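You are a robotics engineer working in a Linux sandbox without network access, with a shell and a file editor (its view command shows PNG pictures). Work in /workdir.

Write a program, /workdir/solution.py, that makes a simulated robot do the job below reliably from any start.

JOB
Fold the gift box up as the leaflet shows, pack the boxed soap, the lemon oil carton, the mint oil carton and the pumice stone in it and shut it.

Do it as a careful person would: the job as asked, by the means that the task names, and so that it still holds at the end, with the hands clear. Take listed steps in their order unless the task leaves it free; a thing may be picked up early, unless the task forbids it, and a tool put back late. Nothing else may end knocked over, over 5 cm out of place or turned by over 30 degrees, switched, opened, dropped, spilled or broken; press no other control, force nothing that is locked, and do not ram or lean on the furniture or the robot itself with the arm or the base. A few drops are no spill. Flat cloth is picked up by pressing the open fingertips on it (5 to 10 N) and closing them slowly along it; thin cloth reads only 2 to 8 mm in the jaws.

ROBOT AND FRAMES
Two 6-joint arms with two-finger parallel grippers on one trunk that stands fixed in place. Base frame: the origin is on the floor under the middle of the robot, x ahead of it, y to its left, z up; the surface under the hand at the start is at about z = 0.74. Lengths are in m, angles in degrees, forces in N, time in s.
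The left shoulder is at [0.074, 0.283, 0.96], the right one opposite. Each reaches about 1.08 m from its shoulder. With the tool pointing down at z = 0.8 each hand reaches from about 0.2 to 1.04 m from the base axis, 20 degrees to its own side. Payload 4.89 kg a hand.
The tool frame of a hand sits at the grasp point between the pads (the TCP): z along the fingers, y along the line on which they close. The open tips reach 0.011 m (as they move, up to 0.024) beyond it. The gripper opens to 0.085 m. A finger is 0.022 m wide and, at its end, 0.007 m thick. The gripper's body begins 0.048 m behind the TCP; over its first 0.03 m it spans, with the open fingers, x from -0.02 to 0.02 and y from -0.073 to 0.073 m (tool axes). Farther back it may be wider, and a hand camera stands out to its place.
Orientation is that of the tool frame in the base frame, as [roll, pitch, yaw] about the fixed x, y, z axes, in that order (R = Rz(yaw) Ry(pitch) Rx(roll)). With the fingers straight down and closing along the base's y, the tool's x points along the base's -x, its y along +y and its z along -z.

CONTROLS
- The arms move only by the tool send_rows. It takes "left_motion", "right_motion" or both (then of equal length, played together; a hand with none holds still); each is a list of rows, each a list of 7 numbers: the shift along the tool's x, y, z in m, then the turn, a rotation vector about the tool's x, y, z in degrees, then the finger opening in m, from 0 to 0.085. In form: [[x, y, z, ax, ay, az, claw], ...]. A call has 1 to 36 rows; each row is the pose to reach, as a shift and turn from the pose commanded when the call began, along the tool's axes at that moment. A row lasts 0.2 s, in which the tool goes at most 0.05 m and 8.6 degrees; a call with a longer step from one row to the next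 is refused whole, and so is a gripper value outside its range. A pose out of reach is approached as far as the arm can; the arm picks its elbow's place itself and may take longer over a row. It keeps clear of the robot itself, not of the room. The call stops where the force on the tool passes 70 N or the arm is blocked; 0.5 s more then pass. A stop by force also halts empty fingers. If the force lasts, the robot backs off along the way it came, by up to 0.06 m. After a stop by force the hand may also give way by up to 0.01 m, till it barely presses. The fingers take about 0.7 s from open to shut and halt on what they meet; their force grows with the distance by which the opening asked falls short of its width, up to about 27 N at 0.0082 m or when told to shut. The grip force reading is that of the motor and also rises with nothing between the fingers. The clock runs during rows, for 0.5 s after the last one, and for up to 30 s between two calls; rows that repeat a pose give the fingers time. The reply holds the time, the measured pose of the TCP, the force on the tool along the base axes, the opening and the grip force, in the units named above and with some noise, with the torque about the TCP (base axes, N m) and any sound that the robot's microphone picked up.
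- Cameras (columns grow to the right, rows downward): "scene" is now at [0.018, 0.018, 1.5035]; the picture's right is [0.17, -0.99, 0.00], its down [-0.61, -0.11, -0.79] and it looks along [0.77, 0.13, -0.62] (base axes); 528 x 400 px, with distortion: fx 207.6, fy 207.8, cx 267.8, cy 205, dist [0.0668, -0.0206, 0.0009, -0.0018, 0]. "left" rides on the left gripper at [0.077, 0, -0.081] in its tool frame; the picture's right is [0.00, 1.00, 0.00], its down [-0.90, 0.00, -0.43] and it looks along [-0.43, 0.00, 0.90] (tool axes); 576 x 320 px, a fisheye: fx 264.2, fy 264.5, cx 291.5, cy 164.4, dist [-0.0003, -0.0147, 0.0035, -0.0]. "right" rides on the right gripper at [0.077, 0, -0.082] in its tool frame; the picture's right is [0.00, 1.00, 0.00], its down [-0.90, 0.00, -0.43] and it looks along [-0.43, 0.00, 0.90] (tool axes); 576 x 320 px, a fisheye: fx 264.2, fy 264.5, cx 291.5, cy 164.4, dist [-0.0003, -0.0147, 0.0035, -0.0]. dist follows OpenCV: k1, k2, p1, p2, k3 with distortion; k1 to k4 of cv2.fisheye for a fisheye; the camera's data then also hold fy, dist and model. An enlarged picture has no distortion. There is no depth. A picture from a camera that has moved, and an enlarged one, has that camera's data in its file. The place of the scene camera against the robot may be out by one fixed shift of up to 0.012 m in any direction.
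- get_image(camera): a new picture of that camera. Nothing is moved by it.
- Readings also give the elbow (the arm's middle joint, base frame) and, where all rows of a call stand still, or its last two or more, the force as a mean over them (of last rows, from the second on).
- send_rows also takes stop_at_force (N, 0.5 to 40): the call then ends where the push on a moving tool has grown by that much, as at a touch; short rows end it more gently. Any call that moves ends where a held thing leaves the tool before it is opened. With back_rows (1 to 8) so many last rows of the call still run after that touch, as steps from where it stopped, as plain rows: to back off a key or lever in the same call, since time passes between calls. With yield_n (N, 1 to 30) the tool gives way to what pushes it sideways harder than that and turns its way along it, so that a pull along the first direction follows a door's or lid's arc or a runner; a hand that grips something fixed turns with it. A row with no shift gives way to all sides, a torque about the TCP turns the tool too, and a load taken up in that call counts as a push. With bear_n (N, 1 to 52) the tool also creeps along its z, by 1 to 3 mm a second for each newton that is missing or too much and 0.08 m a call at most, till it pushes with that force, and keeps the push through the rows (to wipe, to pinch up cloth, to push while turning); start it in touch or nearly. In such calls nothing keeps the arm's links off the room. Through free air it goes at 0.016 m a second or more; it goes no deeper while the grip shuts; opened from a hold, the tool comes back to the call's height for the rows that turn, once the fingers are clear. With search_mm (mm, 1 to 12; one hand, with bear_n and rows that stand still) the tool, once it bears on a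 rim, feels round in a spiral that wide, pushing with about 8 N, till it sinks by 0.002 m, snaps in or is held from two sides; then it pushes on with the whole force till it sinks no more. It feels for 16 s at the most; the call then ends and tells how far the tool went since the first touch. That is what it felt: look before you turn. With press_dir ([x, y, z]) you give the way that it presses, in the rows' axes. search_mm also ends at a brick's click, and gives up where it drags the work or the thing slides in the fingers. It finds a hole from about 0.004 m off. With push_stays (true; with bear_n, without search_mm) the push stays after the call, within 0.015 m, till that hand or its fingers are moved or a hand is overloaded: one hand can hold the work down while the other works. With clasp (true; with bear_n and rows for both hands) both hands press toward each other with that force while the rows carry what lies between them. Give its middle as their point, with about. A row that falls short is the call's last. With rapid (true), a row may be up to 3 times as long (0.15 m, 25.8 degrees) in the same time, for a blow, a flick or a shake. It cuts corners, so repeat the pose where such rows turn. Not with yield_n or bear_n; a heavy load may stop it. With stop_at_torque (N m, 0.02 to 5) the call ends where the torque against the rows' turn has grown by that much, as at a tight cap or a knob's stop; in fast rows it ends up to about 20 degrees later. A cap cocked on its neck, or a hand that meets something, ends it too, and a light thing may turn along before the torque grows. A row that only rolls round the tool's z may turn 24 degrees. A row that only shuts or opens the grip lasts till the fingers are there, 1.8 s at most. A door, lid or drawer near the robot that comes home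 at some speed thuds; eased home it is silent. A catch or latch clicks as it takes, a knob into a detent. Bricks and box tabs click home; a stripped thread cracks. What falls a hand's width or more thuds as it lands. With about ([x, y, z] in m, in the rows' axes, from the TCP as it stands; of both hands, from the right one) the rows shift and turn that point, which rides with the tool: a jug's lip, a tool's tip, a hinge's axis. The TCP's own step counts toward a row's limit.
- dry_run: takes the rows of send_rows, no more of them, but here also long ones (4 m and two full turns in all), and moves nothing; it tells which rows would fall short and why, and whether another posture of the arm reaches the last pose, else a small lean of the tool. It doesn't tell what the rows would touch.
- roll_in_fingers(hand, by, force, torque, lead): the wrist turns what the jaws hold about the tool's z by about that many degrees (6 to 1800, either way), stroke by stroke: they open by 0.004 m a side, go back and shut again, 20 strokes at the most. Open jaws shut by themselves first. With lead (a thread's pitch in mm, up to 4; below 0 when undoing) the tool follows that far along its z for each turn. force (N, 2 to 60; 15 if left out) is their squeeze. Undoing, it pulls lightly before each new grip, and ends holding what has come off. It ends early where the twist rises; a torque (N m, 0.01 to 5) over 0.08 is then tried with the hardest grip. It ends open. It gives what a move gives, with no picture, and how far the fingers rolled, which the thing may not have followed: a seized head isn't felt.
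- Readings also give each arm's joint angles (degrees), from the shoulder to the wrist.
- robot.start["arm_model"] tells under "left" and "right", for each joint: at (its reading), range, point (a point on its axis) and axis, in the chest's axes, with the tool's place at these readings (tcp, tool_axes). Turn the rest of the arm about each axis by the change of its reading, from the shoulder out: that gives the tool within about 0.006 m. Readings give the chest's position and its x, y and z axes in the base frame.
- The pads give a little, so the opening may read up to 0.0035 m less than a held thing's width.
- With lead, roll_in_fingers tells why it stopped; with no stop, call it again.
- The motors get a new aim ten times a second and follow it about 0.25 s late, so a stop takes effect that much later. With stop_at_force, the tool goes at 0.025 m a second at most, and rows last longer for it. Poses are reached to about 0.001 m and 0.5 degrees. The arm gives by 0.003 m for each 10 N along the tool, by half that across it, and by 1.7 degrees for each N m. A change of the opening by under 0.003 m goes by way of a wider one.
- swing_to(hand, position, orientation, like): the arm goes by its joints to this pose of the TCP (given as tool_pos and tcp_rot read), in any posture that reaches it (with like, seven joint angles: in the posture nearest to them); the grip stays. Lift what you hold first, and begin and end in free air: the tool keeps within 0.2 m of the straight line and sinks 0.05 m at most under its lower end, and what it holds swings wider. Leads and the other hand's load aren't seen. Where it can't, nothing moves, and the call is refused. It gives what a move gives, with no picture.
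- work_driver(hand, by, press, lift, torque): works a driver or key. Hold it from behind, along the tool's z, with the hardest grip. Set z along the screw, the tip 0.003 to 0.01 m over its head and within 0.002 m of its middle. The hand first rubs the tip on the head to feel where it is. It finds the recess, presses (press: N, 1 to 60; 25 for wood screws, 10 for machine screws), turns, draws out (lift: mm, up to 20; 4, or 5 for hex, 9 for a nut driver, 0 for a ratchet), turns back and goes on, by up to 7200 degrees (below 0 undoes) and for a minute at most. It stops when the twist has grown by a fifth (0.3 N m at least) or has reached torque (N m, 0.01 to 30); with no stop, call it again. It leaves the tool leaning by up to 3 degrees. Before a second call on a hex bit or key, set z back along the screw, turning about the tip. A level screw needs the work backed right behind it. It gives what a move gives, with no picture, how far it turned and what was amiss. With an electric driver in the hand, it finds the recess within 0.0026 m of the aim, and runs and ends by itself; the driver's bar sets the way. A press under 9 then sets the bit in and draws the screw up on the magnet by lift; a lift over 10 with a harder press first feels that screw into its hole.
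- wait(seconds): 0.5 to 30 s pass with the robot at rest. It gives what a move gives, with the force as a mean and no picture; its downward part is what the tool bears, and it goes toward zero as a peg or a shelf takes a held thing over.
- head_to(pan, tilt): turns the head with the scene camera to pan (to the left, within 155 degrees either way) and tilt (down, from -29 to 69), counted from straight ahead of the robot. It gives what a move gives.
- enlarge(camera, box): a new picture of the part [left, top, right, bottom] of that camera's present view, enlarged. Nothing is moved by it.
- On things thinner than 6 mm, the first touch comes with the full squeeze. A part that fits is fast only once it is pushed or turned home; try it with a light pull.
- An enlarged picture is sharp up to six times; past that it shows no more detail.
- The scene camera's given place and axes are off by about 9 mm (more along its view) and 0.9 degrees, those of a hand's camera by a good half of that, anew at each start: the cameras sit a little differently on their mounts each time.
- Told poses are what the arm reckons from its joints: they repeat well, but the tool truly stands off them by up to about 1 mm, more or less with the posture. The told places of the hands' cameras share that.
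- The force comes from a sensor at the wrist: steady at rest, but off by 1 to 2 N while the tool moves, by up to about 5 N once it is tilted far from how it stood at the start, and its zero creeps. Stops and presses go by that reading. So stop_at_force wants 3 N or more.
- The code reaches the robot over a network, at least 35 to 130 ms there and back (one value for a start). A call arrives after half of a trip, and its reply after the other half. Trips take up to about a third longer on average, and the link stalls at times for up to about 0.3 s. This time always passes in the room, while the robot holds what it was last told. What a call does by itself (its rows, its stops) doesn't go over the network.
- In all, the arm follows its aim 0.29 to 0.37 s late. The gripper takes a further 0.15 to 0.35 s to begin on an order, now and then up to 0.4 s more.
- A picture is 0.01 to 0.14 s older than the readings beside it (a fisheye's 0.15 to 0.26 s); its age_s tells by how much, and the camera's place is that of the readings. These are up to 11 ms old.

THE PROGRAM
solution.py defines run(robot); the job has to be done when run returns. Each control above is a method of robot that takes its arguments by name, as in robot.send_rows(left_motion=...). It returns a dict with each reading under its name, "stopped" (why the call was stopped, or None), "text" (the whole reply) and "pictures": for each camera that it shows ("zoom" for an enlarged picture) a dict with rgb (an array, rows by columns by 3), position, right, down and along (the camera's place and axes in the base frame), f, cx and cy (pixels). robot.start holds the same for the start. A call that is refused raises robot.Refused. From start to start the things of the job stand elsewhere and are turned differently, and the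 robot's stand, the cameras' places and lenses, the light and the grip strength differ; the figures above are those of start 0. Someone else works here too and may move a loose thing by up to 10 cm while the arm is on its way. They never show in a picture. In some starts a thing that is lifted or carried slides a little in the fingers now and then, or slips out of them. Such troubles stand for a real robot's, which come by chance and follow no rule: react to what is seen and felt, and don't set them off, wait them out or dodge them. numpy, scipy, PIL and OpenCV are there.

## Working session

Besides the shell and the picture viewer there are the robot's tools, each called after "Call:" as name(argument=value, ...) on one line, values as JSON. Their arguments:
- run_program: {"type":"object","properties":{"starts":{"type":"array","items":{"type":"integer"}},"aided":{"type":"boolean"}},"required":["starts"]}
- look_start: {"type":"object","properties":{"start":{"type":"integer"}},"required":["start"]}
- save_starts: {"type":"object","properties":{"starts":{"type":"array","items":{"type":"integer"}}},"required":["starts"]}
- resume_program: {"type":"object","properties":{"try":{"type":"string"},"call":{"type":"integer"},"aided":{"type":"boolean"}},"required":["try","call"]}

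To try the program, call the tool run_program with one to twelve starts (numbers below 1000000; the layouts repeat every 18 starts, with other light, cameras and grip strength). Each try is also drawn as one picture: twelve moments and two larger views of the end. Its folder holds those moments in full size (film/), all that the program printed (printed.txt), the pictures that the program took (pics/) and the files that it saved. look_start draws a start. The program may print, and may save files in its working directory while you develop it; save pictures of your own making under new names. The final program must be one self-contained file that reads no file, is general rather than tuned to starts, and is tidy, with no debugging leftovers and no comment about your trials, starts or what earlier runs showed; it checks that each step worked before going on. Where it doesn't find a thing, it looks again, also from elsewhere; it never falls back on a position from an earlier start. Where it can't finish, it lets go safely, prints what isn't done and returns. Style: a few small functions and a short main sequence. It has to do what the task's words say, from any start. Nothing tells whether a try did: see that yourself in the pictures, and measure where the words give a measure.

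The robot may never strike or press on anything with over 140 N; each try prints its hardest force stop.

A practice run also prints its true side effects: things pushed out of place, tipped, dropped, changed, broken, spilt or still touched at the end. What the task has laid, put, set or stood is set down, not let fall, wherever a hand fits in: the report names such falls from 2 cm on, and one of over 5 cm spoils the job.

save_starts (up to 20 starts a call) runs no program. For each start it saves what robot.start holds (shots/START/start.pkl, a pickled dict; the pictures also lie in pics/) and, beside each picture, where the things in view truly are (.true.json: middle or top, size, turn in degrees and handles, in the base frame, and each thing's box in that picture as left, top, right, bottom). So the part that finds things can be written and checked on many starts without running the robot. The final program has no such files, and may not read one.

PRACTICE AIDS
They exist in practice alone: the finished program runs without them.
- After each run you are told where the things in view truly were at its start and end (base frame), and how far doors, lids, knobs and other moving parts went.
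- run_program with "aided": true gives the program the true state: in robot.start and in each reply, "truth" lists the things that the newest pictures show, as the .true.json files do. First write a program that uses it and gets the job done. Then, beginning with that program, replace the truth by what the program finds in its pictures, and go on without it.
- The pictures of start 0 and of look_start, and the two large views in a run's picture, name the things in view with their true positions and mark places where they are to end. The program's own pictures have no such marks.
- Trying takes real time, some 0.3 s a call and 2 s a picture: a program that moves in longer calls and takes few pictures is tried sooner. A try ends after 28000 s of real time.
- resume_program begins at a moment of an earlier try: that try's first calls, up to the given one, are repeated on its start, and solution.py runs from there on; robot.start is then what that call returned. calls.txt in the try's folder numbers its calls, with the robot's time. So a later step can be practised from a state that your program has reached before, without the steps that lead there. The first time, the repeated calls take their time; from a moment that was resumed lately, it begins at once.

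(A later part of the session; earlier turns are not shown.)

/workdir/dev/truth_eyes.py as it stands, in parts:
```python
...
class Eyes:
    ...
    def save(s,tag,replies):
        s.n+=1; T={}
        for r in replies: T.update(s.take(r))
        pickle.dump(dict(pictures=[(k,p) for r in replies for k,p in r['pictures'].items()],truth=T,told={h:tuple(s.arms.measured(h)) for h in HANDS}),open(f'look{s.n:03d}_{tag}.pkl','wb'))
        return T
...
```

Call:
run_program(starts=[13,3,10,0,5,9], aided=true)

```text
start 13: the program ran to its end; ended at 365 s after 131 calls; force stops 0; side effects: bath box is still touched; bath box inner is still touched; picture: runs/046_start13/film.png
truly, at the start (base frame, m): gift box middle [0.739, 0.205, 0.741], turned -79.0 degrees; boxed soap middle [0.951, -0.003, 0.762], turned -88.0 degrees; gift box inside top [0.74, 0.205, 0.743], turned -79.0 degrees; lemon oil carton middle [0.837, 0.001, 0.764], turned -8.0 degrees; mint oil carton middle [0.833, -0.094, 0.764], turned 3.0 degrees; pumice stone middle [0.948, -0.113, 0.76], turned -12.0 degrees; gift box inner wall middle [0.599, 0.178, 0.741], turned to -0.0 degrees (shut 90.0, open 0.0); gift box wall top middle [0.623, 0.183, 0.741], turned to -0.0 degrees (shut 90.0, open 0.0); gift box left front ear middle [0.624, 0.298, 0.741], turned to -0.0 degrees (shut 90.0, open 0.0); goods board middle [0.89, -0.051, 0.744], turned -92.0 degrees; gift box front wall middle [0.647, 0.187, 0.741], turned to -0.0 degrees (shut 90.0, open 0.0); gift box right front ear middle [0.666, 0.076, 0.741], turned to -0.0 degrees (shut 90.0, open 0.0); gift box right side middle [0.76, 0.094, 0.741], turned to 0.0 degrees (shut 90.0, open 0.0); gift box left side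 middle [0.717, 0.316, 0.741], turned to 0.0 degrees (shut 90.0, open 0.0); gift box right back ear middle [0.851, 0.111, 0.741], turned to 0.0 degrees (shut 90.0, open 0.0)
truly, at the end (base frame, m): gift box middle [0.681, 0.201, 0.741], turned -74.0 degrees; boxed soap middle [0.951, -0.003, 0.762], turned -88.0 degrees; gift box inside top [0.683, 0.202, 0.743], turned -74.0 degrees; lemon oil carton middle [0.837, 0.001, 0.764], turned -8.0 degrees; mint oil carton middle [0.833, -0.094, 0.764], turned 3.0 degrees; pumice stone middle [0.948, -0.113, 0.76], turned -12.0 degrees; gift box inner wall middle [0.544, 0.163, 0.748], turned to 1.4 degrees (shut 90.0, open 0.0); gift box wall top middle [0.567, 0.169, 0.745], turned to 2.0 degrees (shut 90.0, open 0.0); gift box back wall middle [0.771, 0.226, 0.741], turned to 0.2 degrees (shut 90.0, open 0.0); gift box right back ear middle [0.767, 0.153, 0.766], turned to 85.0 degrees (shut 90.0, open 0.0); gift box front wall middle [0.591, 0.176, 0.743], turned to 3.8 degrees (shut 90.0, open 0.0); gift box right side middle [0.706, 0.11, 0.763], turned to 82.8 degrees (shut 90.0, open 0.0); gift box left back ear middle [0.744, 0.301, 0.764], turned to 37.1 degrees (shut 90.0, open 0.0); gift box left side middle [0.656, 0.291, 0.763], turned to 83.6 degrees (shut 90.0, open 0.0); gift box right front ear middle [0.632, 0.117, 0.766], turned to 86.1 degrees (shut 90.0, open 0.0); gift box left front ear middle [0.595, 0.247, 0.766], turned to 86.2 degrees (shut 90.0, open 0.0)
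truly, parts that move: gift box inner wall turns from 90 (shut) to 0 (open) degrees: -0 at the start, -0.2 to 1.4 on the way, 1.4 at the end; gift box wall top turns from 90 (shut) to 0 (open) degrees: -0 at the start, -0 to 2 on the way, 2 at the end; gift box left front ear turns from 90 (shut) to 0 (open) degrees: -0 at the start, -23.9 to 148.2 on the way, 86.2 at the end; gift box front wall turns from 90 (shut) to 0 (open) degrees: -0 at the start, -0 to 3.8 on the way, 3.8 at the end; gift box right front ear turns from 90 (shut) to 0 (open) degrees: -0 at the start, -24.5 to 148.3 on the way, 86.1 at the end; gift box right side turns from 90 (shut) to 0 (open) degrees: 0 at the start, 0 to 145 on the way, 82.8 at the end; gift box left side turns from 90 (shut) to 0 (open) degrees: 0 at the start, 0 to 144.8 on the way, 83.6 at the end; gift box right back ear turns from 90 (shut) to 0 (open) degrees: 0 at the start, -24.5 to 147.7 on the way, 85 at the end
last: fold the front real 700

start 3: the program ran to its end; ended at 348 s after 132 calls; force stops 0; side effects: bath box is still touched; bath box inner is still touched; picture: runs/046_start3/film.png
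truly, at the start (base frame, m): gift box middle [0.826, 0.244, 0.741], turned 27.0 degrees; boxed soap middle [0.876, -0.166, 0.762], turned 161.0 degrees; gift box inside top [0.826, 0.245, 0.743], turned 27.0 degrees; lemon oil carton middle [0.922, -0.06, 0.764], turned -119.0 degrees; mint oil carton middle [0.835, -0.023, 0.764], turned -108.0 degrees; pumice stone middle [0.775, -0.122, 0.76], turned -123.0 degrees; gift box left back ear middle [0.684, 0.276, 0.741], turned to 0.0 degrees (shut 90.0, open 0.0); gift box left lid wing middle [0.652, 0.362, 0.741], turned to 0.0 degrees (shut 90.0, open 0.0); gift box left side middle [0.725, 0.193, 0.741], turned to 0.0 degrees (shut 90.0, open 0.0); gift box left front ear middle [0.768, 0.108, 0.741], turned to -0.0 degrees (shut 90.0, open 0.0); gift box back wall middle [0.785, 0.327, 0.741], turned to -0.0 degrees (shut 90.0, open 0.0); gift box lid middle [0.745, 0.406, 0.741], turned to -0.0 degrees (shut 90.0, open 0.0); goods board middle [0.854, -0.091, 0.744], turned 157.0 degrees; gift box lid flap middle [0.707, 0.48, 0.741], turned to 0.0 degrees (shut 90.0, open 0.0); gift box front wall middle [0.868, 0.16, 0.741], turned to -0.0 degrees (shut 90.0, open 0.0)
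truly, at the end (base frame, m): gift box middle [0.757, 0.274, 0.741], turned -90.0 degrees; boxed soap middle [0.876, -0.166, 0.762], turned 161.0 degrees; gift box inside top [0.758, 0.274, 0.743], turned -90.0 degrees; lemon oil carton middle [0.922, -0.06, 0.764], turned -119.0 degrees; mint oil carton middle [0.834, -0.023, 0.764], turned -108.0 degrees; pumice stone middle [0.775, -0.122, 0.76], turned -123.0 degrees; gift box inner wall middle [0.614, 0.274, 0.748], turned to 1.5 degrees (shut 90.0, open 0.0); gift box right back ear middle [0.827, 0.204, 0.766], turned to 86.2 degrees (shut 90.0, open 0.0); gift box wall top middle [0.639, 0.274, 0.745], turned to 2.0 degrees (shut 90.0, open 0.0); gift box right side middle [0.757, 0.18, 0.763], turned to 82.8 degrees (shut 90.0, open 0.0); gift box back wall middle [0.85, 0.274, 0.741], turned to 0.1 degrees (shut 90.0, open 0.0); gift box front wall middle [0.664, 0.274, 0.743], turned to 3.7 degrees (shut 90.0, open 0.0); gift box right front ear middle [0.686, 0.206, 0.766], turned to 84.6 degrees (shut 90.0, open 0.0); gift box left back ear middle [0.827, 0.344, 0.766], turned to 85.6 degrees (shut 90.0, open 0.0); gift box left front ear middle [0.686, 0.342, 0.767], turned to 84.2 degrees (shut 90.0, open 0.0); gift box left side middle [0.757, 0.368, 0.763], turned to 82.0 degrees (shut 90.0, open 0.0)
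truly, parts that move: gift box left back ear turns from 90 (shut) to 0 (open) degrees: 0 at the start, -17.2 to 148 on the way, 85.6 at the end; gift box left lid wing turns from 90 (shut) to 0 (open) degrees: 0 at the start, 0 to 0 on the way, 0 at the end; gift box left side turns from 90 (shut) to 0 (open) degrees: 0 at the start, 0 to 142.2 on the way, 82 at the end; gift box left front ear turns from 90 (shut) to 0 (open) degrees: -0 at the start, -17.2 to 145.9 on the way, 84.2 at the end; gift box back wall turns from 90 (shut) to 0 (open) degrees: -0 at the start, -0 to 0.1 on the way, 0.1 at the end; gift box lid turns from 90 (shut) to 0 (open) degrees: -0 at the start, -0.1 to -0 on the way, -0 at the end; gift box lid flap turns from 90 (shut) to 0 (open) degrees: 0 at the start, 0 to 0 on the way, -0 at the end; gift box front wall turns from 90 (shut) to 0 (open) degrees: -0 at the start, -0 to 3.7 on the way, 3.7 at the end
solution.py:1296: RuntimeWarning: invalid value encountered in divide
  shade = light / cv2.morphologyEx(cv2.blur(light, (5, 5)), cv2.MORPH_CLOSE, np.ones((55, 55)))
last: fold the front real 704

start 10: the program ran to its end; ended at 346 s after 125 calls; force stops 0; side effects: bath box is still touched; picture: runs/046_start10/film.png
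truly, at the start (base frame, m): gift box middle [0.819, 0.238, 0.741], turned -1.0 degrees; boxed soap middle [0.744, -0.045, 0.762], turned 1.0 degrees; gift box inside top [0.819, 0.239, 0.743], turned -1.0 degrees; lemon oil carton middle [0.738, -0.16, 0.764], turned 81.0 degrees; mint oil carton middle [0.833, -0.164, 0.764], turned 92.0 degrees; pumice stone middle [0.853, -0.05, 0.76], turned 77.0 degrees; gift box left back ear middle [0.708, 0.332, 0.741], turned to 0.0 degrees (shut 90.0, open 0.0); gift box left side middle [0.706, 0.24, 0.741], turned to 0.0 degrees (shut 90.0, open 0.0); gift box left lid wing middle [0.719, 0.424, 0.741], turned to 0.0 degrees (shut 90.0, open 0.0); gift box left front ear middle [0.704, 0.144, 0.741], turned to -0.0 degrees (shut 90.0, open 0.0); gift box back wall middle [0.821, 0.331, 0.741], turned to -0.0 degrees (shut 90.0, open 0.0); goods board middle [0.791, -0.107, 0.744], turned -3.0 degrees; gift box lid middle [0.822, 0.419, 0.741], turned to 0.0 degrees (shut 90.0, open 0.0); gift box lid flap middle [0.824, 0.502, 0.741], turned to 0.0 degrees (shut 90.0, open 0.0); gift box front wall middle [0.817, 0.144, 0.741], turned to -0.0 degrees (shut 90.0, open 0.0); gift box wall top middle [0.817, 0.12, 0.741], turned to -0.0 degrees (shut 90.0, open 0.0)
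truly, at the end (base frame, m): gift box middle [0.711, 0.198, 0.741], turned -90.0 degrees; boxed soap middle [0.744, -0.045, 0.762], turned 1.0 degrees; gift box inside top [0.713, 0.198, 0.743], turned -90.0 degrees; lemon oil carton middle [0.738, -0.16, 0.764], turned 81.0 degrees; mint oil carton middle [0.833, -0.164, 0.764], turned 92.0 degrees; pumice stone middle [0.853, -0.05, 0.76], turned 77.0 degrees; gift box inner wall middle [0.569, 0.197, 0.742], turned to -0.0 degrees (shut 90.0, open 0.0); gift box back wall middle [0.805, 0.199, 0.741], turned to 0.1 degrees (shut 90.0, open 0.0); gift box wall top middle [0.593, 0.198, 0.742], turned to -0.0 degrees (shut 90.0, open 0.0); gift box right back ear middle [0.783, 0.129, 0.765], turned to 83.9 degrees (shut 90.0, open 0.0); gift box left back ear middle [0.781, 0.269, 0.766], turned to 85.6 degrees (shut 90.0, open 0.0); gift box front wall middle [0.618, 0.198, 0.742], turned to 0.1 degrees (shut 90.0, open 0.0); gift box right side middle [0.712, 0.105, 0.763], turned to 83.7 degrees (shut 90.0, open 0.0); gift box left side middle [0.711, 0.293, 0.763], turned to 81.9 degrees (shut 90.0, open 0.0); gift box right front ear middle [0.641, 0.131, 0.766], turned to 84.4 degrees (shut 90.0, open 0.0); gift box left front ear middle [0.641, 0.266, 0.767], turned to 86.7 degrees (shut 90.0, open 0.0)
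truly, parts that move: gift box left back ear turns from 90 (shut) to 0 (open) degrees: 0 at the start, -17.3 to 148.2 on the way, 85.6 at the end; gift box left side turns from 90 (shut) to 0 (open) degrees: 0 at the start, 0 to 142.4 on the way, 81.9 at the end; gift box left lid wing turns from 90 (shut) to 0 (open) degrees: 0 at the start, 0 to 0 on the way, 0 at the end; gift box left front ear turns from 90 (shut) to 0 (open) degrees: -0 at the start, -17.3 to 149.4 on the way, 86.7 at the end; gift box back wall turns from 90 (shut) to 0 (open) degrees: -0 at the start, -0 to 0.1 on the way, 0.1 at the end; gift box lid turns from 90 (shut) to 0 (open) degrees: 0 at the start, -0.1 to 0 on the way, -0 at the end; gift box lid flap turns from 90 (shut) to 0 (open) degrees: 0 at the start, 0 to 0 on the way, -0 at the end; gift box front wall turns from 90 (shut) to 0 (open) degrees: -0 at the start, -0 to 0.1 on the way, 0.1 at the end
last: fold the front real 700

start 0: the program ran to its end; ended at 380 s after 141 calls; force stops 0; side effects: none; picture: runs/046_start0/film.png
truly, at the start (base frame, m): gift box middle [0.773, 0.242, 0.741], turned 26.0 degrees; boxed soap middle [0.951, -0.167, 0.762], turned -170.0 degrees; gift box inside top [0.772, 0.244, 0.743], turned 26.0 degrees; lemon oil carton middle [0.938, -0.053, 0.764], turned -90.0 degrees; mint oil carton middle [0.844, -0.063, 0.764], turned -79.0 degrees; pumice stone middle [0.842, -0.179, 0.76], turned -94.0 degrees; gift box left lid wing middle [0.599, 0.362, 0.741], turned to 0.0 degrees (shut 90.0, open 0.0); gift box lid middle [0.693, 0.405, 0.741], turned to 0.0 degrees (shut 90.0, open 0.0); gift box back wall middle [0.732, 0.326, 0.741], turned to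 -0.0 degrees (shut 90.0, open 0.0); gift box left back ear middle [0.631, 0.275, 0.741], turned to 0.0 degrees (shut 90.0, open 0.0); gift box lid flap middle [0.656, 0.48, 0.741], turned to 0.0 degrees (shut 90.0, open 0.0); gift box left side middle [0.672, 0.192, 0.741], turned to 0.0 degrees (shut 90.0, open 0.0); gift box right lid wing middle [0.785, 0.453, 0.741], turned to 0.0 degrees (shut 90.0, open 0.0); gift box right back ear middle [0.834, 0.375, 0.741], turned to 0.0 degrees (shut 90.0, open 0.0); gift box right side middle [0.875, 0.292, 0.741], turned to 0.0 degrees (shut 90.0, open 0.0); gift box front wall middle [0.814, 0.158, 0.741], turned to -0.0 degrees (shut 90.0, open 0.0)
truly, at the end (base frame, m): gift box middle [0.663, 0.147, 0.742], turned 0.0 degrees; boxed soap middle [0.951, -0.167, 0.762], turned -170.0 degrees; gift box inside top [0.663, 0.149, 0.743], turned 0.0 degrees; lemon oil carton middle [0.938, -0.053, 0.764], turned -90.0 degrees; mint oil carton middle [0.844, -0.063, 0.764], turned -79.0 degrees; pumice stone middle [0.842, -0.179, 0.76], turned -94.0 degrees; gift box left lid wing middle [0.559, 0.331, 0.741], turned to -0.0 degrees (shut 90.0, open 0.0); gift box left back ear middle [0.565, 0.239, 0.762], turned to -6.8 degrees (shut 90.0, open 0.0); gift box lid flap middle [0.662, 0.412, 0.742], turned to -0.0 degrees (shut 90.0, open 0.0); gift box inner wall middle [0.664, 0.005, 0.742], turned to -0.0 degrees (shut 90.0, open 0.0); gift box left front ear middle [0.566, 0.052, 0.762], turned to -6.8 degrees (shut 90.0, open 0.0); gift box lid middle [0.662, 0.329, 0.742], turned to 0.0 degrees (shut 90.0, open 0.0); gift box wall top middle [0.663, 0.029, 0.742], turned to -0.0 degrees (shut 90.0, open 0.0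); gift box front wall middle [0.663, 0.054, 0.742], turned to 0.1 degrees (shut 90.0, open 0.0); gift box right front ear middle [0.73, 0.077, 0.766], turned to 85.4 degrees (shut 90.0, open 0.0); gift box back wall middle [0.662, 0.241, 0.742], turned to -0.0 degrees (shut 90.0, open 0.0)
truly, parts that move: gift box left lid wing turns from 90 (shut) to 0 (open) degrees: 0 at the start, 0 to 0 on the way, -0 at the end; gift box lid turns from 90 (shut) to 0 (open) degrees: 0 at the start, 0 to 0.1 on the way, 0 at the end; gift box back wall turns from 90 (shut) to 0 (open) degrees: -0 at the start, -0.2 to 0.1 on the way, -0 at the end; gift box left back ear turns from 90 (shut) to 0 (open) degrees: 0 at the start, -22.1 to 0.1 on the way, -6.8 at the end; gift box lid flap turns from 90 (shut) to 0 (open) degrees: 0 at the start, 0 to 0 on the way, -0 at the end; gift box left side turns from 90 (shut) to 0 (open) degrees: 0 at the start, 0 to 144.2 on the way, 82.9 at the end; gift box right lid wing turns from 90 (shut) to 0 (open) degrees: 0 at the start, 0 to 0.1 on the way, 0.1 at the end; gift box right back ear turns from 90 (shut) to 0 (open) degrees: 0 at the start, -27.1 to 0.1 on the way, -9.7 at the end
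solution.py:1296: RuntimeWarning: invalid value encountered in divide
  shade = light / cv2.morphologyEx(cv2.blur(light, (5, 5)), cv2.MORPH_CLOSE, np.ones((55, 55)))
survey: the pumice stone is not in sight
survey: the pumice stone is not in sight
fold the right back ear: it is out of reach
last: fold the right back ear real 705

start 5: the program ran to its end; ended at 212 s after 90 calls; force stops 0; side effects: none; picture: runs/046_start5/film.png
truly, at the start (base frame, m): gift box middle [0.738, 0.227, 0.741], turned -24.0 degrees; boxed soap middle [0.799, -0.144, 0.762], turned 70.0 degrees; gift box inside top [0.739, 0.229, 0.743], turned -24.0 degrees; lemon oil carton middle [0.903, -0.191, 0.764], turned 150.0 degrees; mint oil carton middle [0.943, -0.105, 0.764], turned 161.0 degrees; pumice stone middle [0.844, -0.044, 0.76], turned 146.0 degrees; gift box left side middle [0.635, 0.273, 0.741], turned to 0.0 degrees (shut 90.0, open 0.0); gift box left back ear middle [0.672, 0.357, 0.741], turned to 0.0 degrees (shut 90.0, open 0.0); gift box back wall middle [0.776, 0.313, 0.741], turned to -0.0 degrees (shut 90.0, open 0.0); gift box left front ear middle [0.597, 0.186, 0.741], turned to -0.0 degrees (shut 90.0, open 0.0); gift box left lid wing middle [0.718, 0.437, 0.741], turned to 0.0 degrees (shut 90.0, open 0.0); gift box front wall middle [0.701, 0.142, 0.741], turned to -0.0 degrees (shut 90.0, open 0.0); gift box lid middle [0.812, 0.393, 0.741], turned to 0.0 degrees (shut 90.0, open 0.0); gift box wall top middle [0.691, 0.119, 0.741], turned to -0.0 degrees (shut 90.0, open 0.0); gift box inner wall middle [0.681, 0.097, 0.741], turned to 0.0 degrees (shut 90.0, open 0.0); gift box right side middle [0.842, 0.182, 0.741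], turned to 0.0 degrees (shut 90.0, open 0.0)
truly, at the end (base frame, m): gift box middle [0.657, 0.223, 0.741], turned 0.0 degrees; boxed soap middle [0.799, -0.144, 0.762], turned 70.0 degrees; gift box inside top [0.657, 0.225, 0.743], turned 0.0 degrees; lemon oil carton middle [0.903, -0.191, 0.764], turned 150.0 degrees; mint oil carton middle [0.943, -0.105, 0.764], turned 161.0 degrees; pumice stone middle [0.844, -0.044, 0.76], turned 146.0 degrees; gift box left lid wing middle [0.554, 0.407, 0.742], turned to 0.0 degrees (shut 90.0, open 0.0); gift box left back ear middle [0.563, 0.316, 0.763], turned to -0.5 degrees (shut 90.0, open 0.0); gift box inner wall middle [0.658, 0.081, 0.742], turned to -0.0 degrees (shut 90.0, open 0.0); gift box wall top middle [0.658, 0.105, 0.742], turned to -0.0 degrees (shut 90.0, open 0.0); gift box lid flap middle [0.657, 0.488, 0.742], turned to -0.0 degrees (shut 90.0, open 0.0); gift box left front ear middle [0.563, 0.128, 0.763], turned to -0.5 degrees (shut 90.0, open 0.0); gift box lid middle [0.657, 0.405, 0.742], turned to 0.0 degrees (shut 90.0, open 0.0); goods board middle [0.874, -0.123, 0.744], turned 66.0 degrees; gift box front wall middle [0.658, 0.13, 0.742], turned to 0.1 degrees (shut 90.0, open 0.0); gift box left side middle [0.563, 0.223, 0.763], turned to 81.9 degrees (shut 90.0, open 0.0)
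truly, parts that move: gift box left side turns from 90 (shut) to 0 (open) degrees: 0 at the start, 0 to 141.2 on the way, 81.9 at the end; gift box left back ear turns from 90 (shut) to 0 (open) degrees: 0 at the start, -14.2 to 0 on the way, -0.5 at the end; gift box back wall turns from 90 (shut) to 0 (open) degrees: -0 at the start, -0.3 to 0.1 on the way, 0 at the end; gift box left front ear turns from 90 (shut) to 0 (open) degrees: -0 at the start, -14.2 to -0 on the way, -0.5 at the end; gift box left lid wing turns from 90 (shut) to 0 (open) degrees: 0 at the start, 0 to 0 on the way, 0 at the end; gift box front wall turns from 90 (shut) to 0 (open) degrees: -0 at the start, -0 to 0.2 on the way, 0.1 at the end; gift box lid turns from 90 (shut) to 0 (open) degrees: 0 at the start, 0 to 0.2 on the way, 0 at the end; gift box wall top turns from 90 (shut) to 0 (open) degrees: -0 at the start, -0 to -0 on the way, -0 at the end
fold the right side: it is out of reach
fold the right side: it is out of reach
fold the right side: it is out of reach
fold the right side: it is out of reach
Stopped: could not fold the right side.  Not done: fold the right side, fold the right front ear, fold the rig
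last: fold the right side real 388

start 9: the program ran to its end; ended at 72 s after 35 calls; force stops 0; side effects: none; picture: runs/046_start9/film.png
truly, at the start (base frame, m): gift box middle [0.787, -0.351, 0.741], turned -157.0 degrees; boxed soap middle [0.537, -0.641, 0.762], turned 151.0 degrees; gift box inside top [0.788, -0.353, 0.743], turned -157.0 degrees; lemon oil carton middle [0.599, -0.544, 0.764], turned -129.0 degrees; mint oil carton middle [0.519, -0.493, 0.764], turned -118.0 degrees; pumice stone middle [0.444, -0.582, 0.76], turned -133.0 degrees; goods board middle [0.527, -0.564, 0.744], turned 147.0 degrees; gift box inner wall middle [0.731, -0.22, 0.741], turned to 0.0 degrees (shut 90.0, open 0.0); gift box right back ear middle [0.72, -0.481, 0.741], turned to 0.0 degrees (shut 90.0, open 0.0); gift box wall top middle [0.74, -0.243, 0.741], turned to -0.0 degrees (shut 90.0, open 0.0); gift box right front ear middle [0.646, -0.308, 0.741], turned to -0.0 degrees (shut 90.0, open 0.0); gift box right lid wing middle [0.765, -0.561, 0.741], turned to 0.0 degrees (shut 90.0, open 0.0); gift box right side middle [0.683, -0.396, 0.741], turned to 0.0 degrees (shut 90.0, open 0.0); gift box front wall middle [0.75, -0.265, 0.741], turned to -0.0 degrees (shut 90.0, open 0.0); gift box left front ear middle [0.853, -0.219, 0.741], turned to -0.0 degrees (shut 90.0, open 0.0); gift box back wall middle [0.824, -0.437, 0.741], turned to -0.0 degrees (shut 90.0, open 0.0)
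truly, at the end (base frame, m): gift box middle [0.787, -0.351, 0.741], turned -157.0 degrees; boxed soap middle [0.537, -0.641, 0.762], turned 151.0 degrees; gift box inside top [0.788, -0.353, 0.743], turned -157.0 degrees; lemon oil carton middle [0.599, -0.544, 0.764], turned -129.0 degrees; mint oil carton middle [0.519, -0.493, 0.764], turned -118.0 degrees; pumice stone middle [0.444, -0.582, 0.76], turned -133.0 degrees; goods board middle [0.527, -0.564, 0.744], turned 147.0 degrees; gift box right back ear middle [0.72, -0.481, 0.741], turned to 0.0 degrees (shut 90.0, open 0.0); gift box right lid wing middle [0.765, -0.561, 0.741], turned to 0.0 degrees (shut 90.0, open 0.0); gift box left front ear middle [0.853, -0.219, 0.741], turned to -0.0 degrees (shut 90.0, open 0.0); gift box inner wall middle [0.731, -0.22, 0.741], turned to 0.0 degrees (shut 90.0, open 0.0); gift box right side middle [0.683, -0.396, 0.741], turned to 0.0 degrees (shut 90.0, open 0.0); gift box wall top middle [0.74, -0.243, 0.741], turned to -0.0 degrees (shut 90.0, open 0.0); gift box front wall middle [0.75, -0.265, 0.741], turned to -0.0 degrees (shut 90.0, open 0.0); gift box lid middle [0.859, -0.518, 0.741], turned to 0.0 degrees (shut 90.0, open 0.0); gift box left side middle [0.891, -0.306, 0.741], turned to 0.0 degrees (shut 90.0, open 0.0)
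truly, parts that move: gift box inner wall turns from 90 (shut) to 0 (open) degrees: 0 at the start, 0 to 0 on the way, 0 at the end; gift box right back ear turns from 90 (shut) to 0 (open) degrees: 0 at the start, 0 to 0 on the way, 0 at the end; gift box wall top turns from 90 (shut) to 0 (open) degrees: -0 at the start, -0 to -0 on the way, -0 at the end; gift box right front ear turns from 90 (shut) to 0 (open) degrees: -0 at the start, -0 to -0 on the way, -0 at the end; gift box right lid wing turns from 90 (shut) to 0 (open) degrees: 0 at the start, 0 to 0 on the way, 0 at the end; gift box right side turns from 90 (shut) to 0 (open) degrees: 0 at the start, 0 to 0 on the way, 0 at the end; gift box front wall turns from 90 (shut) to 0 (open) degrees: -0 at the start, -0 to -0 on the way, -0 at the end; gift box left front ear turns from 90 (shut) to 0 (open) degrees: -0 at the start, -0 to -0 on the way, -0 at the end
survey: the blank is not in sight
survey: the blank is not in sight
survey: the blank is not in sight
survey: the board with the goods is not in sight
survey: the blank is not in sight
solution.py:1296: RuntimeWarning: invalid value encountered in divide
  shade = light / cv2.morphologyEx(cv2.blur(light, (5, 5)), cv2.MORPH_CLOSE, np.ones((55, 55)))
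survey: the boxed soap is not in sight
Stopped: the things of the job were not found.  Not done: everything
last: None real 101
```

```bash
cd /workdir; grep -v '^     #' runs/046_start13/log.txt | cut -c1-220; echo; grep -v '^     #' runs/046_start5/log.txt | cut -c1-220
```

```text
  calibrated err 1.5 -1.2 -0.5 fit 1.00 {'scene': '-1.4 -6.4 -8.3 0.3 -0.1 -0.7', 'left': '1.9 -1.3 -2.9 -0.2 -0.1 0.5', 'right': '-0.5 -1.7 -9.6 -0.3 -0.1 -0.3'}
  good boxed soap scene True err 2.5 -2.8 0.0 z 9.0
  good lemon oil carton scene True err 1.0 -2.4 -1.0 z 9.0
  good mint oil carton scene True err -0.1 -2.6 0.0 z 9.0
  good pumice stone scene True err -0.9 -1.2 -8.0 z 9.0
  room 0 586 3728
== #11 real 42 cpu 3 fold the left side 30 left 0 -9.7 -0.0 to -0 lean 28
  glance True err 1.5 -1.2 -0.5
  look #30 at 741.6 200.4 -79.5 err 1.6 -1.6 -0.5 fit 0.98 ls=83/83
  goal cpu 10 685.5 200.0 -75.0 [28. 30. 19. 30. 30. 30. 29. 21.]
  slide right -92.5 0.0 29.2 toward 685.5 200.0 -75.0 to 685.5 200.0 -75.0
  glance True err 1.6 -1.6 -0.5
  look #40 at 685.5 199.5 -75.2 err 2.5 -0.5 -0.2 fit 0.98 ls=83/83
== #40 real 177 cpu 12 fold the right side 29 left 0 -35.0 -16.8 to -90 lean 42
  glance True err 2.5 -0.5 -0.2
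  look #61 at 680.4 199.7 -74.7 err 2.4 -0.3 -0.7 fit 0.94 ls=83/83 rs=83/83
== #61 real 297 cpu 14 fold the right front ear 30 right 0 4.9 23.6 to 120 lean 28
  glance True err 2.4 -0.3 -0.7
  look #76 at 681.7 200.0 -74.5 err 1.7 -1.0 -0.5 fit 0.92 ls=83/83 rs=83/83 rfe=87/86
== #76 real 385 cpu 15 fold the right back ear 22 left 0 4.1 7.1 to -120 lean 42
  glance True err 1.7 -1.0 -0.5
  look #91 at 678.4 201.1 -74.7 err 2.4 -0.9 -0.7 fit 0.95 ls=83/83 rs=83/83 rfe=87/86 rbe=86/85
== #91 real 483 cpu 16 fold the left front ear 30 left 0 25.3 -0.0 to -0 lean 28
  glance True err 2.4 -0.9 -0.7
  look #106 at 678.8 199.6 -74.6 err 1.8 -1.4 -0.6 fit 0.93 ls=83/83 lfe=87/86 rs=83/83 rfe=87/86 rbe=86/85
== #106 real 567 cpu 17 fold the left back ear 30 left 0 25.3 -0.0 to -0 lean 28
  glance True err 1.8 -1.4 -0.6
  look #121 at 680.4 198.6 -74.5 err 2.4 -1.4 -0.5 fit 0.92 ls=83/84 lfe=87/86 lbe=86/37 rs=83/83 rfe=87/86 rbe=86/85
== #121 real 648 cpu 19 fold the front 30 left 0 -9.7 32.0 to -0 lean 28
  glance True err 2.4 -1.4 -0.5
TIME LIMIT

  calibrated err 0.0 2.2 0.2 fit 1.00 {'scene': '-9.6 8.0 -16.9 0.5 0.1 0.0', 'left': '1.3 -4.3 6.3 -0.0 0.4 0.1', 'right': '1.0 0.3 4.9 0.3 0.4 -0.1'}
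  good boxed soap scene True err -0.8 2.8 -1.0 z 9.0
  good lemon oil carton scene True err -2.0 1.7 1.0 z 9.0
  good mint oil carton scene True err -2.9 2.7 1.0 z 9.0
  good pumice stone scene True err -0.9 4.5 -11.0 z 9.0
  room 0 578 3744
== #11 real 47 cpu 3 fold the left side 30 left 0 -4.9 -16.6 to -60 lean 28
  glance True err 0.0 2.2 0.2
  look #30 at 740.6 225.8 -24.0 err 0.6 1.8 -0.0 fit 0.99 ls=85/82
  goal cpu 12 658.0 225.0 0.0 [30. 26. 30. 30. 30. 30. 29. 26. 30. 30. 30. 30. 30. 30. 30. 30.]
  slide right -92.5 0.0 31.1 toward 658.0 225.0 0.0 to 658.0 225.0 0.0
  glance True err 0.6 1.8 -0.0
  look #40 at 656.1 224.2 -0.2 err -0.9 1.2 -0.2 fit 0.94 ls=85/82
== #40 real 195 cpu 14 fold the right side -inf None None 
!! fold the right side: it is out of reach
  look #45 at 656.0 224.4 -0.2 err -1.0 1.4 -0.2 fit 0.99 ls=85/82
  goal cpu 22 658.0 225.0 0.0 [30. 26. 30. 30. 30. 30. 29. 26. 30. 30. 30. 30. 30. 30. 30. 30.]
  slide right -92.5 0.0 33.0 toward 658.0 225.0 0.0 to 658.0 225.0 0.0
  glance True err -1.0 1.4 -0.2
  look #55 at 656.8 225.3 -0.2 err -0.2 1.3 -0.2 fit 0.99 ls=85/82
== #55 real 252 cpu 24 fold the right side -inf None None 
!! fold the right side: it is out of reach
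  look #60 at 656.6 225.6 -0.2 err -0.4 1.6 -0.2 fit 1.00 ls=85/82
  goal cpu 31 658.0 225.0 0.0 [30. 26. 30. 30. 30. 30. 29. 26. 30. 30. 30. 30. 30. 30. 30. 30.]
  slide right -92.5 0.0 33.0 toward 658.0 225.0 0.0 to 658.0 225.0 0.0
  glance True err -0.4 1.6 -0.2
  look #70 at 656.6 224.9 -0.1 err -0.4 1.9 -0.1 fit 1.00 ls=85/82
== #70 real 313 cpu 33 fold the right side -inf None None 
!! fold the right side: it is out of reach
  look #75 at 656.5 224.9 -0.1 err -0.5 1.9 -0.1 fit 0.99 ls=85/82
  goal cpu 41 658.0 225.0 0.0 [30. 26. 30. 30. 30. 30. 29. 26. 30. 30. 30. 30. 30. 30. 30. 30.]
  slide right -92.5 0.0 33.0 toward 658.0 225.0 0.0 to 658.0 225.0 0.0
  glance True err -0.5 1.9 -0.1
  look #85 at 656.8 225.0 -0.0 err -0.2 2.0 -0.0 fit 0.99 ls=85/82
== #85 real 379 cpu 43 fold the right side -inf None None 
!! fold the right side: it is out of reach
  look #90 at 656.7 224.9 -0.0 err -0.3 1.9 -0.0 fit 1.00 ls=85/82
!! Stopped: could not fold the right side.  Not done: fold the right side, fold the right front ear, fold the right back ear, fold the left front ear, fold the left back ear, fold the front, roll the inner wall in, fold 
```

```bash
cd /workdir; for s in 3 10 0 9; do echo "--- $s"; grep -v '^     #' runs/046_start$s/log.txt | cut -c1-170 | grep -v glance; done; ls runs/046_start9 runs/046_start9/pics | head -70
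```

```text
--- 3
  calibrated err -1.4 0.6 -0.2 fit 1.00 {'scene': '-6.5 7.6 -4.8 0.1 0.1 0.3', 'left': '-1.2 0.7 9.3 0.2 0.2 -0.1', 'right': '1.7 0.6 2.8 0.6 -0.4 0.0'}
  good boxed soap scene True err -2.0 -0.0 -1.0 z 9.0
  good lemon oil carton scene True err -0.2 -0.1 0.0 z 9.0
  good mint oil carton scene True err -0.9 1.0 0.0 z 9.0
  good pumice stone scene False err 84.1 27.1 -57.0 z 9.0
  good pumice stone scene False err 84.1 27.1 -57.0 z 9.0
  good pumice stone scene True err 2.5 -0.3 2.0 z 9.0
  room 0 680 3560
== #13 real 50 cpu 3 fold the left side 30 right 0 -8.4 -4.9 to 30 lean 28
  look #32 at 826.7 245.7 26.4 err -3.3 0.7 -0.6 fit 0.96 ls=83/82
  goal cpu 13 759.6 275.0 -90.0 [22. 18. 10. 30. 30. 30.]
  slide left -92.5 0.0 33.0 toward 759.6 275.0 -90.0 to 759.6 275.0 -90.0
  look #43 at 757.3 276.2 -90.3 err -0.7 1.2 -0.3 fit 0.99 ls=83/82
== #43 real 223 cpu 15 fold the right side 24 right 0 4.9 -8.4 to 120 lean 28
  look #62 at 759.6 277.7 -90.2 err -0.4 -0.3 -0.2 fit 0.95 ls=83/82 rs=82/84
== #62 real 309 cpu 16 fold the right front ear 16 right 0 4.9 -8.4 to 120 lean 28
  look #77 at 760.4 278.3 -90.1 err -1.6 0.3 -0.1 fit 0.97 ls=83/82 rs=82/84 rfe=86/85
== #77 real 394 cpu 18 fold the right back ear 7 left 0 -35.0 -16.8 to -90 lean 42
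  look #92 at 756.1 278.4 -90.0 err -0.9 -0.6 -0.0 fit 0.98 ls=83/82 rs=82/83 rfe=86/85 rbe=87/86
== #92 real 496 cpu 19 fold the left front ear 30 left 0 26.8 -0.0 to -0 lean 42
  look #107 at 756.6 274.8 -89.8 err -0.4 -0.2 0.2 fit 0.93 ls=83/82 lfe=86/84 rs=82/83 rfe=86/85 rbe=87/86
== #107 real 574 cpu 20 fold the left back ear 30 left 0 30.1 8.4 to -60 lean 28
  look #122 at 753.8 273.1 -89.7 err -0.2 0.1 0.3 fit 0.97 ls=83/82 lfe=86/84 lbe=88/86 rs=82/83 rfe=86/85 rbe=87/86
== #122 real 657 cpu 21 fold the front 30 left 0 26.6 36.9 to -30 lean 28
TIME LIMIT
--- 10
  calibrated err -0.5 1.4 -0.2 fit 1.00 {'scene': '-4.9 1.9 2.1 0.6 0.2 0.3', 'left': '2.6 2.0 5.8 -0.2 0.2 0.0', 'right': '0.4 3.7 -2.5 -0.0 0.0 -0.1'}
  good boxed soap scene True err -1.3 0.8 0.0 z 9.0
  good lemon oil carton scene True err -1.1 0.9 0.0 z 9.0
  good mint oil carton scene True err -1.4 0.4 -1.0 z 9.0
  good pumice stone scene True err 0.6 2.5 12.0 z 9.0
  room 0 633 3752
== #11 real 50 cpu 3 fold the left side 29 left 0 39.1 -17.9 to -120 lean 42
  look #30 at 814.9 233.3 -1.9 err -0.1 2.3 0.1 fit 0.99 ls=81/82
  goal cpu 15 713.5 200.0 -90.0 [16. 30. 25. 30. 30. 30. 15. 29.]
  slide left -92.5 0.0 33.0 toward 713.5 200.0 -90.0 to 713.5 200.0 -90.0
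  look #40 at 711.9 201.7 -90.1 err 0.9 1.7 -0.1 fit 1.00 ls=81/82
== #40 real 220 cpu 18 fold the right side 18 right 0 4.9 -8.4 to 120 lean 28
  look #59 at 713.9 203.3 -90.2 err 0.9 1.3 -0.2 fit 0.93 ls=81/82 rs=85/84
== #59 real 304 cpu 19 fold the right front ear 30 right 0 4.9 23.6 to 120 lean 28
  look #74 at 715.6 204.0 -90.2 err 0.6 1.0 -0.2 fit 0.95 ls=81/82 rs=85/84 rfe=86/85
== #74 real 394 cpu 20 fold the right back ear 25 left 0 -35.0 -16.8 to -90 lean 42
  look #89 at 711.4 203.9 -90.0 err 0.4 0.9 -0.0 fit 0.96 ls=81/82 rs=85/84 rfe=86/84 rbe=86/84
== #89 real 497 cpu 22 fold the left front ear 30 left 0 25.3 -0.0 to -0 lean 28
  look #104 at 711.6 201.4 -89.9 err 0.6 1.4 0.1 fit 0.97 ls=81/82 lfe=86/87 rs=85/84 rfe=86/84 rbe=86/84
== #104 real 575 cpu 23 fold the left back ear 30 left 0 25.3 -0.0 to -0 lean 28
  look #119 at 711.8 199.1 -89.7 err 0.8 1.1 0.3 fit 0.97 ls=81/82 lfe=86/87 lbe=87/86 rs=85/84 rfe=86/84 rbe=86/84
== #119 real 667 cpu 24 fold the front 30 left 0 -9.7 32.0 to -0 lean 28
TIME LIMIT
--- 0
  calibrated err -0.1 1.1 -0.1 fit 0.99 {'scene': '-6.2 8.6 -4.8 -0.3 0.2 -0.1', 'left': '0.4 4.9 5.5 -0.1 -0.2 0.2', 'right': '3.2 5.1 4.8 0.3 0.1 -0.3'}
  good boxed soap scene True err -3.4 -1.7 0.0 z 9.0
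  good lemon oil carton scene True err -0.1 -1.2 -1.0 z 9.0
  good mint oil carton scene True err -1.1 -1.0 0.0 z 9.0
  good pumice stone scene False err 61.5 61.7 -86.0 z 9.0
  good pumice stone scene False err 61.5 61.7 -86.0 z 9.0
  good pumice stone scene False err 61.5 61.7 -86.0 z 9.0
  good pumice stone left False err 61.5 61.7 -86.0 z 9.0
  good pumice stone right False err 61.5 61.7 -86.0 z 9.0
!! survey: the pumice stone is not in sight
  calibrated err -0.5 1.0 -0.1 fit 1.00 {'scene': '-4.6 8.3 -4.8 -0.3 0.1 -0.1', 'left': '0.0 4.4 5.2 -0.1 -0.1 0.1', 'right': '4.4 4.2 5.1 0.4 0.3 -0.2'}
  good boxed soap scene True err -3.3 -1.5 -1.0 z 9.0
  good lemon oil carton scene True err -0.4 -1.3 1.0 z 9.0
  good mint oil carton scene True err -0.9 -0.9 0.0 z 9.0
  good pumice stone scene False err 61.9 61.8 -86.0 z 9.0
  good pumice stone scene False err 61.9 61.8 -86.0 z 9.0
  good pumice stone scene False err 61.9 61.8 -86.0 z 9.0
  good pumice stone left False err 61.9 61.8 -86.0 z 9.0
  good pumice stone right False err 61.9 61.8 -86.0 z 9.0
!! survey: the pumice stone is not in sight
  calibrated err 0.6 0.6 -0.2 fit 1.00 {'scene': '-6.0 8.6 -7.5 -0.2 0.2 -0.0', 'left': '0.8 4.8 6.1 -0.2 -0.1 0.2', 'right': '3.2 4.5 4.9 0.2 0.0 -0.3'}
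  good boxed soap scene True err -3.2 -2.6 -1.0 z 9.0
  good lemon oil carton scene True err -0.0 -2.3 0.0 z 9.0
  good mint oil carton scene True err -0.4 -2.1 -1.0 z 9.0
  good pumice stone scene False err 62.2 61.3 -86.0 z 9.0
  good pumice stone scene False err 62.2 61.3 -86.0 z 9.0
  good pumice stone scene False err 62.2 61.3 -86.0 z 9.0
  good pumice stone left True err -8.6 27.1 1.0 z 9.0
  room 0 584 3248
== #46 real 149 cpu 9 fold the left side 30 right 0 -8.4 -4.9 to 30 lean 28
  look #65 at 776.5 243.9 25.8 err -0.5 -0.1 -0.2 fit 0.94 ls=81/83
  goal cpu 24 663.6 225.0 0.0 [30. 20. 30. 30. 30. 30. 29. 26. 30. 30. 30. 30. 30. 30. 30. 30.]
  slide right -92.5 0.0 31.1 toward 663.6 225.0 0.0 to 663.6 225.0 0.0
  look #75 at 664.7 225.1 -0.2 err 0.7 1.1 -0.2 fit 0.92 ls=81/83
== #75 real 309 cpu 27 fold the right side 30 left 1 -26.6 -4.9 to 150 lean 28
  look #94 at 663.2 227.1 -0.1 err 1.2 1.1 -0.1 fit 0.98 ls=81/83 rs=83/84
  goal cpu 41 663.6 225.0 0.0 [20. 30. 30. 30. 30. 29. 26. 30. 30. 30. 30. 30. 30. 30. 30.]
  slide right -92.5 0.0 33.0 toward 663.6 225.0 0.0 to 663.6 225.0 0.0
  look #104 at 664.4 225.2 -0.4 err 1.4 1.2 -0.4 fit 0.98 ls=81/83 rs=83/84
== #104 real 491 cpu 44 fold the right front ear 20 left 0 -26.8 -0.0 to 180 lean 42
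  look #119 at 660.8 225.3 -0.6 err 0.8 1.3 -0.6 fit 0.98 ls=81/83 rs=83/84 rfe=84/86
  goal cpu 51 663.6 150.0 0.0 [30. 30. 30. 30. 29. 30. 30. 30. 30. 30. 30. 30. 30. 30.]
  slide right -92.5 0.0 33.0 toward 663.6 150.0 0.0 to 663.6 150.0 0.0
  look #129 at 663.2 150.0 -0.0 err 0.2 1.0 -0.0 fit 0.95 ls=81/83 rs=83/84 rfe=84/85
== #129 real 649 cpu 54 fold the right back ear -inf None None 
!! fold the right back ear: it is out of reach
  look #134 at 663.2 150.0 -0.1 err 0.2 1.0 -0.1 fit 0.95 ls=81/nan rs=83/nan rfe=84/85 rbe=-6/nan
  goal cpu 59 663.6 150.0 0.0 [30. 30. 30. 30. 29. 30. 30. 30. 30. 30. 30. 30. 30. 30.]
  slide right -92.5 0.0 33.0 toward 663.6 150.0 0.0 to 663.6 150.0 0.0
TIME LIMIT
--- 9
!! survey: the blank is not in sight
!! survey: the blank is not in sight
!! survey: the blank is not in sight
!! survey: the board with the goods is not in sight
!! survey: the blank is not in sight
  calibrated err -0.8 -0.1 0.3 fit 1.00 {'scene': '-2.7 11.4 2.1 -0.4 -0.1 1.3', 'left': '0.9 -3.4 -3.7 -0.0 0.6 0.6', 'right': '0.4 2.6 1.2 0.3 -0.5 -0.1'}
  good boxed soap scene False err 9.0 98.6 29.0 z 9.0
  good lemon oil carton scene True err -1.0 0.4 0.0 z 9.0
  good mint oil carton scene True err -0.8 0.5 0.0 z 9.0
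  good pumice stone scene False err 102.0 39.6 -47.0 z 9.0
  good boxed soap scene False err 9.0 98.6 29.0 z 9.0
  good boxed soap scene False err 9.0 98.6 29.0 z 9.0
  good boxed soap left False err 9.0 98.6 29.0 z 9.0
  good boxed soap right False err 9.0 98.6 29.0 z 9.0
!! survey: the boxed soap is not in sight
!! Stopped: the things of the job were not found.  Not done: everything
runs/046_start9:
031_cal.pkl
031_good.pkl
032_good.pkl
033_good.pkl
034_good.pkl
035_good.pkl
calls.txt
film
film.png
log.txt
pics
printed.txt
solution.py

runs/046_start9/pics:
000_left.json
000_left.png
000_right.json
000_right.png
000_scene.json
000_scene.png
004_scene.json
004_scene.png
008_scene.json
008_scene.png
013_scene.json
013_scene.png
018_scene.json
018_scene.png
023_scene.json
023_scene.png
029_scene.json
029_scene.png
030_zoom.json
030_zoom.png
031_zoom.json
031_zoom.png
034_right.json
034_right.png
037_right.json
037_right.png
040_left.json
040_left.png
041_zoom.json
041_zoom.png
042_zoom.json
042_zoom.png
043_left.json
043_left.png
044_right.json
044_right.png
```

```bash
cd /workdir; sed -n '/== #76/,$p' runs/046_start13/log.txt | cut -c1-200
```

```text
== #76 real 385 cpu 15 fold the right back ear 22 left 0 4.1 7.1 to -120 lean 42
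     #77 211s n28 r -25.4 -43.3 81.2 w0.0 F 0.6 -1.7 1.9   rbe=-8
  glance True err 1.7 -1.0 -0.5
     #79 215s n10 r 4.4 7.1 16.1 w0.0 F 1.9 -1.8 1.4   rbe=-8
     #80 217s n5 r 4.6 7.1 9.7 w0.0 F 4.1 -4.7 13.1   rbe=-8
     #81 224s n32 l 131.7 107.4 84.4 w0.0 F -0.7 0.1 -0.4   rbe=-8
     #82 226s n4 l 123.8 108.1 12.5 w0.0 F -0.1 0.1 0.2   rbe=-8
     #83 230s n15 l 60.3 90.2 13.9 w0.0 F 1.0 1.2 0.0   rbe=74
     #84 234s n18 l 82.5 47.4 14.0 w25.8 F -0.7 0.6 0.2   rbe=148
     #86 242s n13 l 77.2 90.4 71.2 w52.4 F -0.1 0.4 -0.4   rbe=85
     #87 247s n24 l -295.9 -124.1 261.4 w83.6 F 0.0 0.9 -0.2   rbe=85
     #88 254s n29 r 297.8 -111.0 247.3 w85.3 F 2.0 -0.6 -0.6   rbe=85
  look #91 at 678.4 201.1 -74.7 err 2.4 -0.9 -0.7 fit 0.95 ls=83/83 rs=83/83 rfe=87/86 rbe=86/85
== #91 real 483 cpu 16 fold the left front ear 30 left 0 25.3 -0.0 to -0 lean 28
     #92 258s n11 r 66.4 -1.7 89.7 w0.0 F 1.6 0.1 -1.6   lfe=-8
  glance True err 2.4 -0.9 -0.7
     #94 262s n10 r 25.4 0.7 13.5 w0.0 F 2.3 -0.2 -1.3   lfe=-8
     #95 264s n5 r 25.3 1.1 7.2 w0.0 F 3.1 -3.6 13.3   lfe=-8
     #96 268s n16 l -132.3 -108.2 86.9 w0.0 F -0.4 0.3 -0.1   lfe=-8
     #97 270s n4 l -124.5 -108.0 12.0 w0.0 F -0.2 0.1 0.4   lfe=-8
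     #98 275s n15 l -60.9 -89.7 13.0 w0.0 F 0.1 -0.7 0.4   lfe=79
     #99 280s n18 l -83.9 -46.4 13.7 w25.2 F 0.0 -0.2 0.0   lfe=148
     #101 288s n13 l -77.9 -89.6 70.6 w53.0 F -0.3 0.4 -0.5   lfe=86
     #102 293s n20 l -294.7 -124.9 261.4 w85.3 F 0.6 0.2 -0.2   lfe=86
     #103 297s n13 r 299.1 -112.1 245.2 w85.3 F 1.8 -1.0 -1.4   lfe=86
  look #106 at 678.8 199.6 -74.6 err 1.8 -1.4 -0.6 fit 0.93 ls=83/83 lfe=87/86 rs=83/83 rfe=87/86 rbe=86/85
== #106 real 567 cpu 17 fold the left back ear 30 left 0 25.3 -0.0 to -0 lean 28
     #107 301s n11 r 65.2 -0.4 90.7 w0.0 F 2.2 -0.1 -1.2   lbe=-8
  glance True err 1.8 -1.4 -0.6
     #109 305s n10 r 25.9 -0.1 13.9 w0.0 F 1.8 -0.5 -0.6   lbe=-8
     #110 306s n5 r 25.7 -0.0 7.2 w0.0 F 2.5 -5.1 13.8   lbe=-8
     #111 310s n16 l -131.8 107.3 86.8 w0.0 F 0.0 -0.3 0.4   lbe=-8
     #112 312s n4 l -125.1 108.1 11.2 w0.0 F 0.0 0.5 0.2   lbe=-8
     #113 316s n15 l -60.2 90.3 13.8 w0.0 F -0.3 1.0 0.2   lbe=75
     #114 320s n18 l -83.5 46.3 14.5 w25.5 F 0.1 0.3 -0.6   lbe=37
     #116 328s n13 l -77.6 90.1 71.8 w52.4 F 0.4 0.1 -0.5   lbe=37
     #117 333s n19 l -295.2 -124.8 261.2 w85.3 F 0.5 0.5 -0.1   lbe=37
     #118 336s n13 r 297.5 -111.5 248.6 w85.3 F 1.4 -0.4 -0.9   lbe=37
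  look #121 at 680.4 198.6 -74.5 err 2.4 -1.4 -0.5 fit 0.92 ls=83/84 lfe=87/86 lbe=86/37 rs=83/83 rfe=87/86 rbe=86/85
== #121 real 648 cpu 19 fold the front 30 left 0 -9.7 32.0 to -0 lean 28
     #122 344s n30 r 30.7 32.6 89.3 w0.0 F 2.1 -0.4 -1.0   fro=0
  glance True err 2.4 -1.4 -0.5
     #124 348s n10 r -9.0 32.8 14.5 w0.0 F 1.7 -0.3 -0.7   fro=0
     #125 350s n5 r -9.2 33.1 7.3 w0.0 F 3.6 -5.1 13.1   fro=0
     #126 356s n23 l 0.8 -185.4 85.7 w45.6 F 0.1 -0.0 -0.2   fro=0
     #127 357s n4 l 1.6 -184.7 6.7 w40.5 F 0.1 0.3 -0.1   fro=0
     #128 359s n4 l 0.6 -183.9 -3.3 w40.5 F 0.0 0.5 0.1   fro=0
     #129 360s n1 l 0.7 -185.1 -0.4 w40.5 F 0.1 0.1 -0.4   fro=0
     #130 362s n11 l 0.8 -175.5 -0.6 w40.5 F 0.3 0.3 -0.1 stopped in row 9 (left hand): the force on the tool changed by as much as was asked; the commanded pose now li  fro=0
     #131 365s n10 l -0.4 -173.2 3.7 w40.5 F 0.3 -7.6 0.0   fro=4
TIME LIMIT
```

```bash
cd /workdir; ls runs/046_start13/pics | grep png | tr '\n' ' '; python3 - <<'E'
from PIL import Image
import glob
f=sorted(glob.glob('runs/046_start13/pics/*.png'))[-9:]
W=Image.new('RGB',(576*3,400*3))
for i,x in enumerate(f):
    m=Image.open(x); W.paste(m,(576*(i%3),400*(i//3)))
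W.save('dev/o.png'); print(f)
E
```

```text
000_left.png 000_right.png 000_scene.png 004_scene.png 005_zoom.png 006_zoom.png 009_left.png 012_left.png 014_right.png 017_zoom.png 038_left.png 039_right.png 040_zoom.png 043_zoom.png 051_left.png 052_right.png 053_zoom.png 056_zoom.png 079_left.png 080_right.png 081_zoom.png 084_zoom.png 098_left.png 099_right.png 100_zoom.png 103_zoom.png 117_left.png 118_right.png 119_zoom.png 121_zoom.png 134_left.png 135_right.png 136_zoom.png 139_zoom.png 151_left.png 152_right.png 153_zoom.png 156_zoom.png ['runs/046_start13/pics/121_zoom.png', 'runs/046_start13/pics/134_left.png', 'runs/046_start13/pics/135_right.png', 'runs/046_start13/pics/136_zoom.png', 'runs/046_start13/pics/139_zoom.png', 'runs/046_start13/pics/151_left.png', 'runs/046_start13/pics/152_right.png', 'runs/046_start13/pics/153_zoom.png', 'runs/046_start13/pics/156_zoom.png']
```

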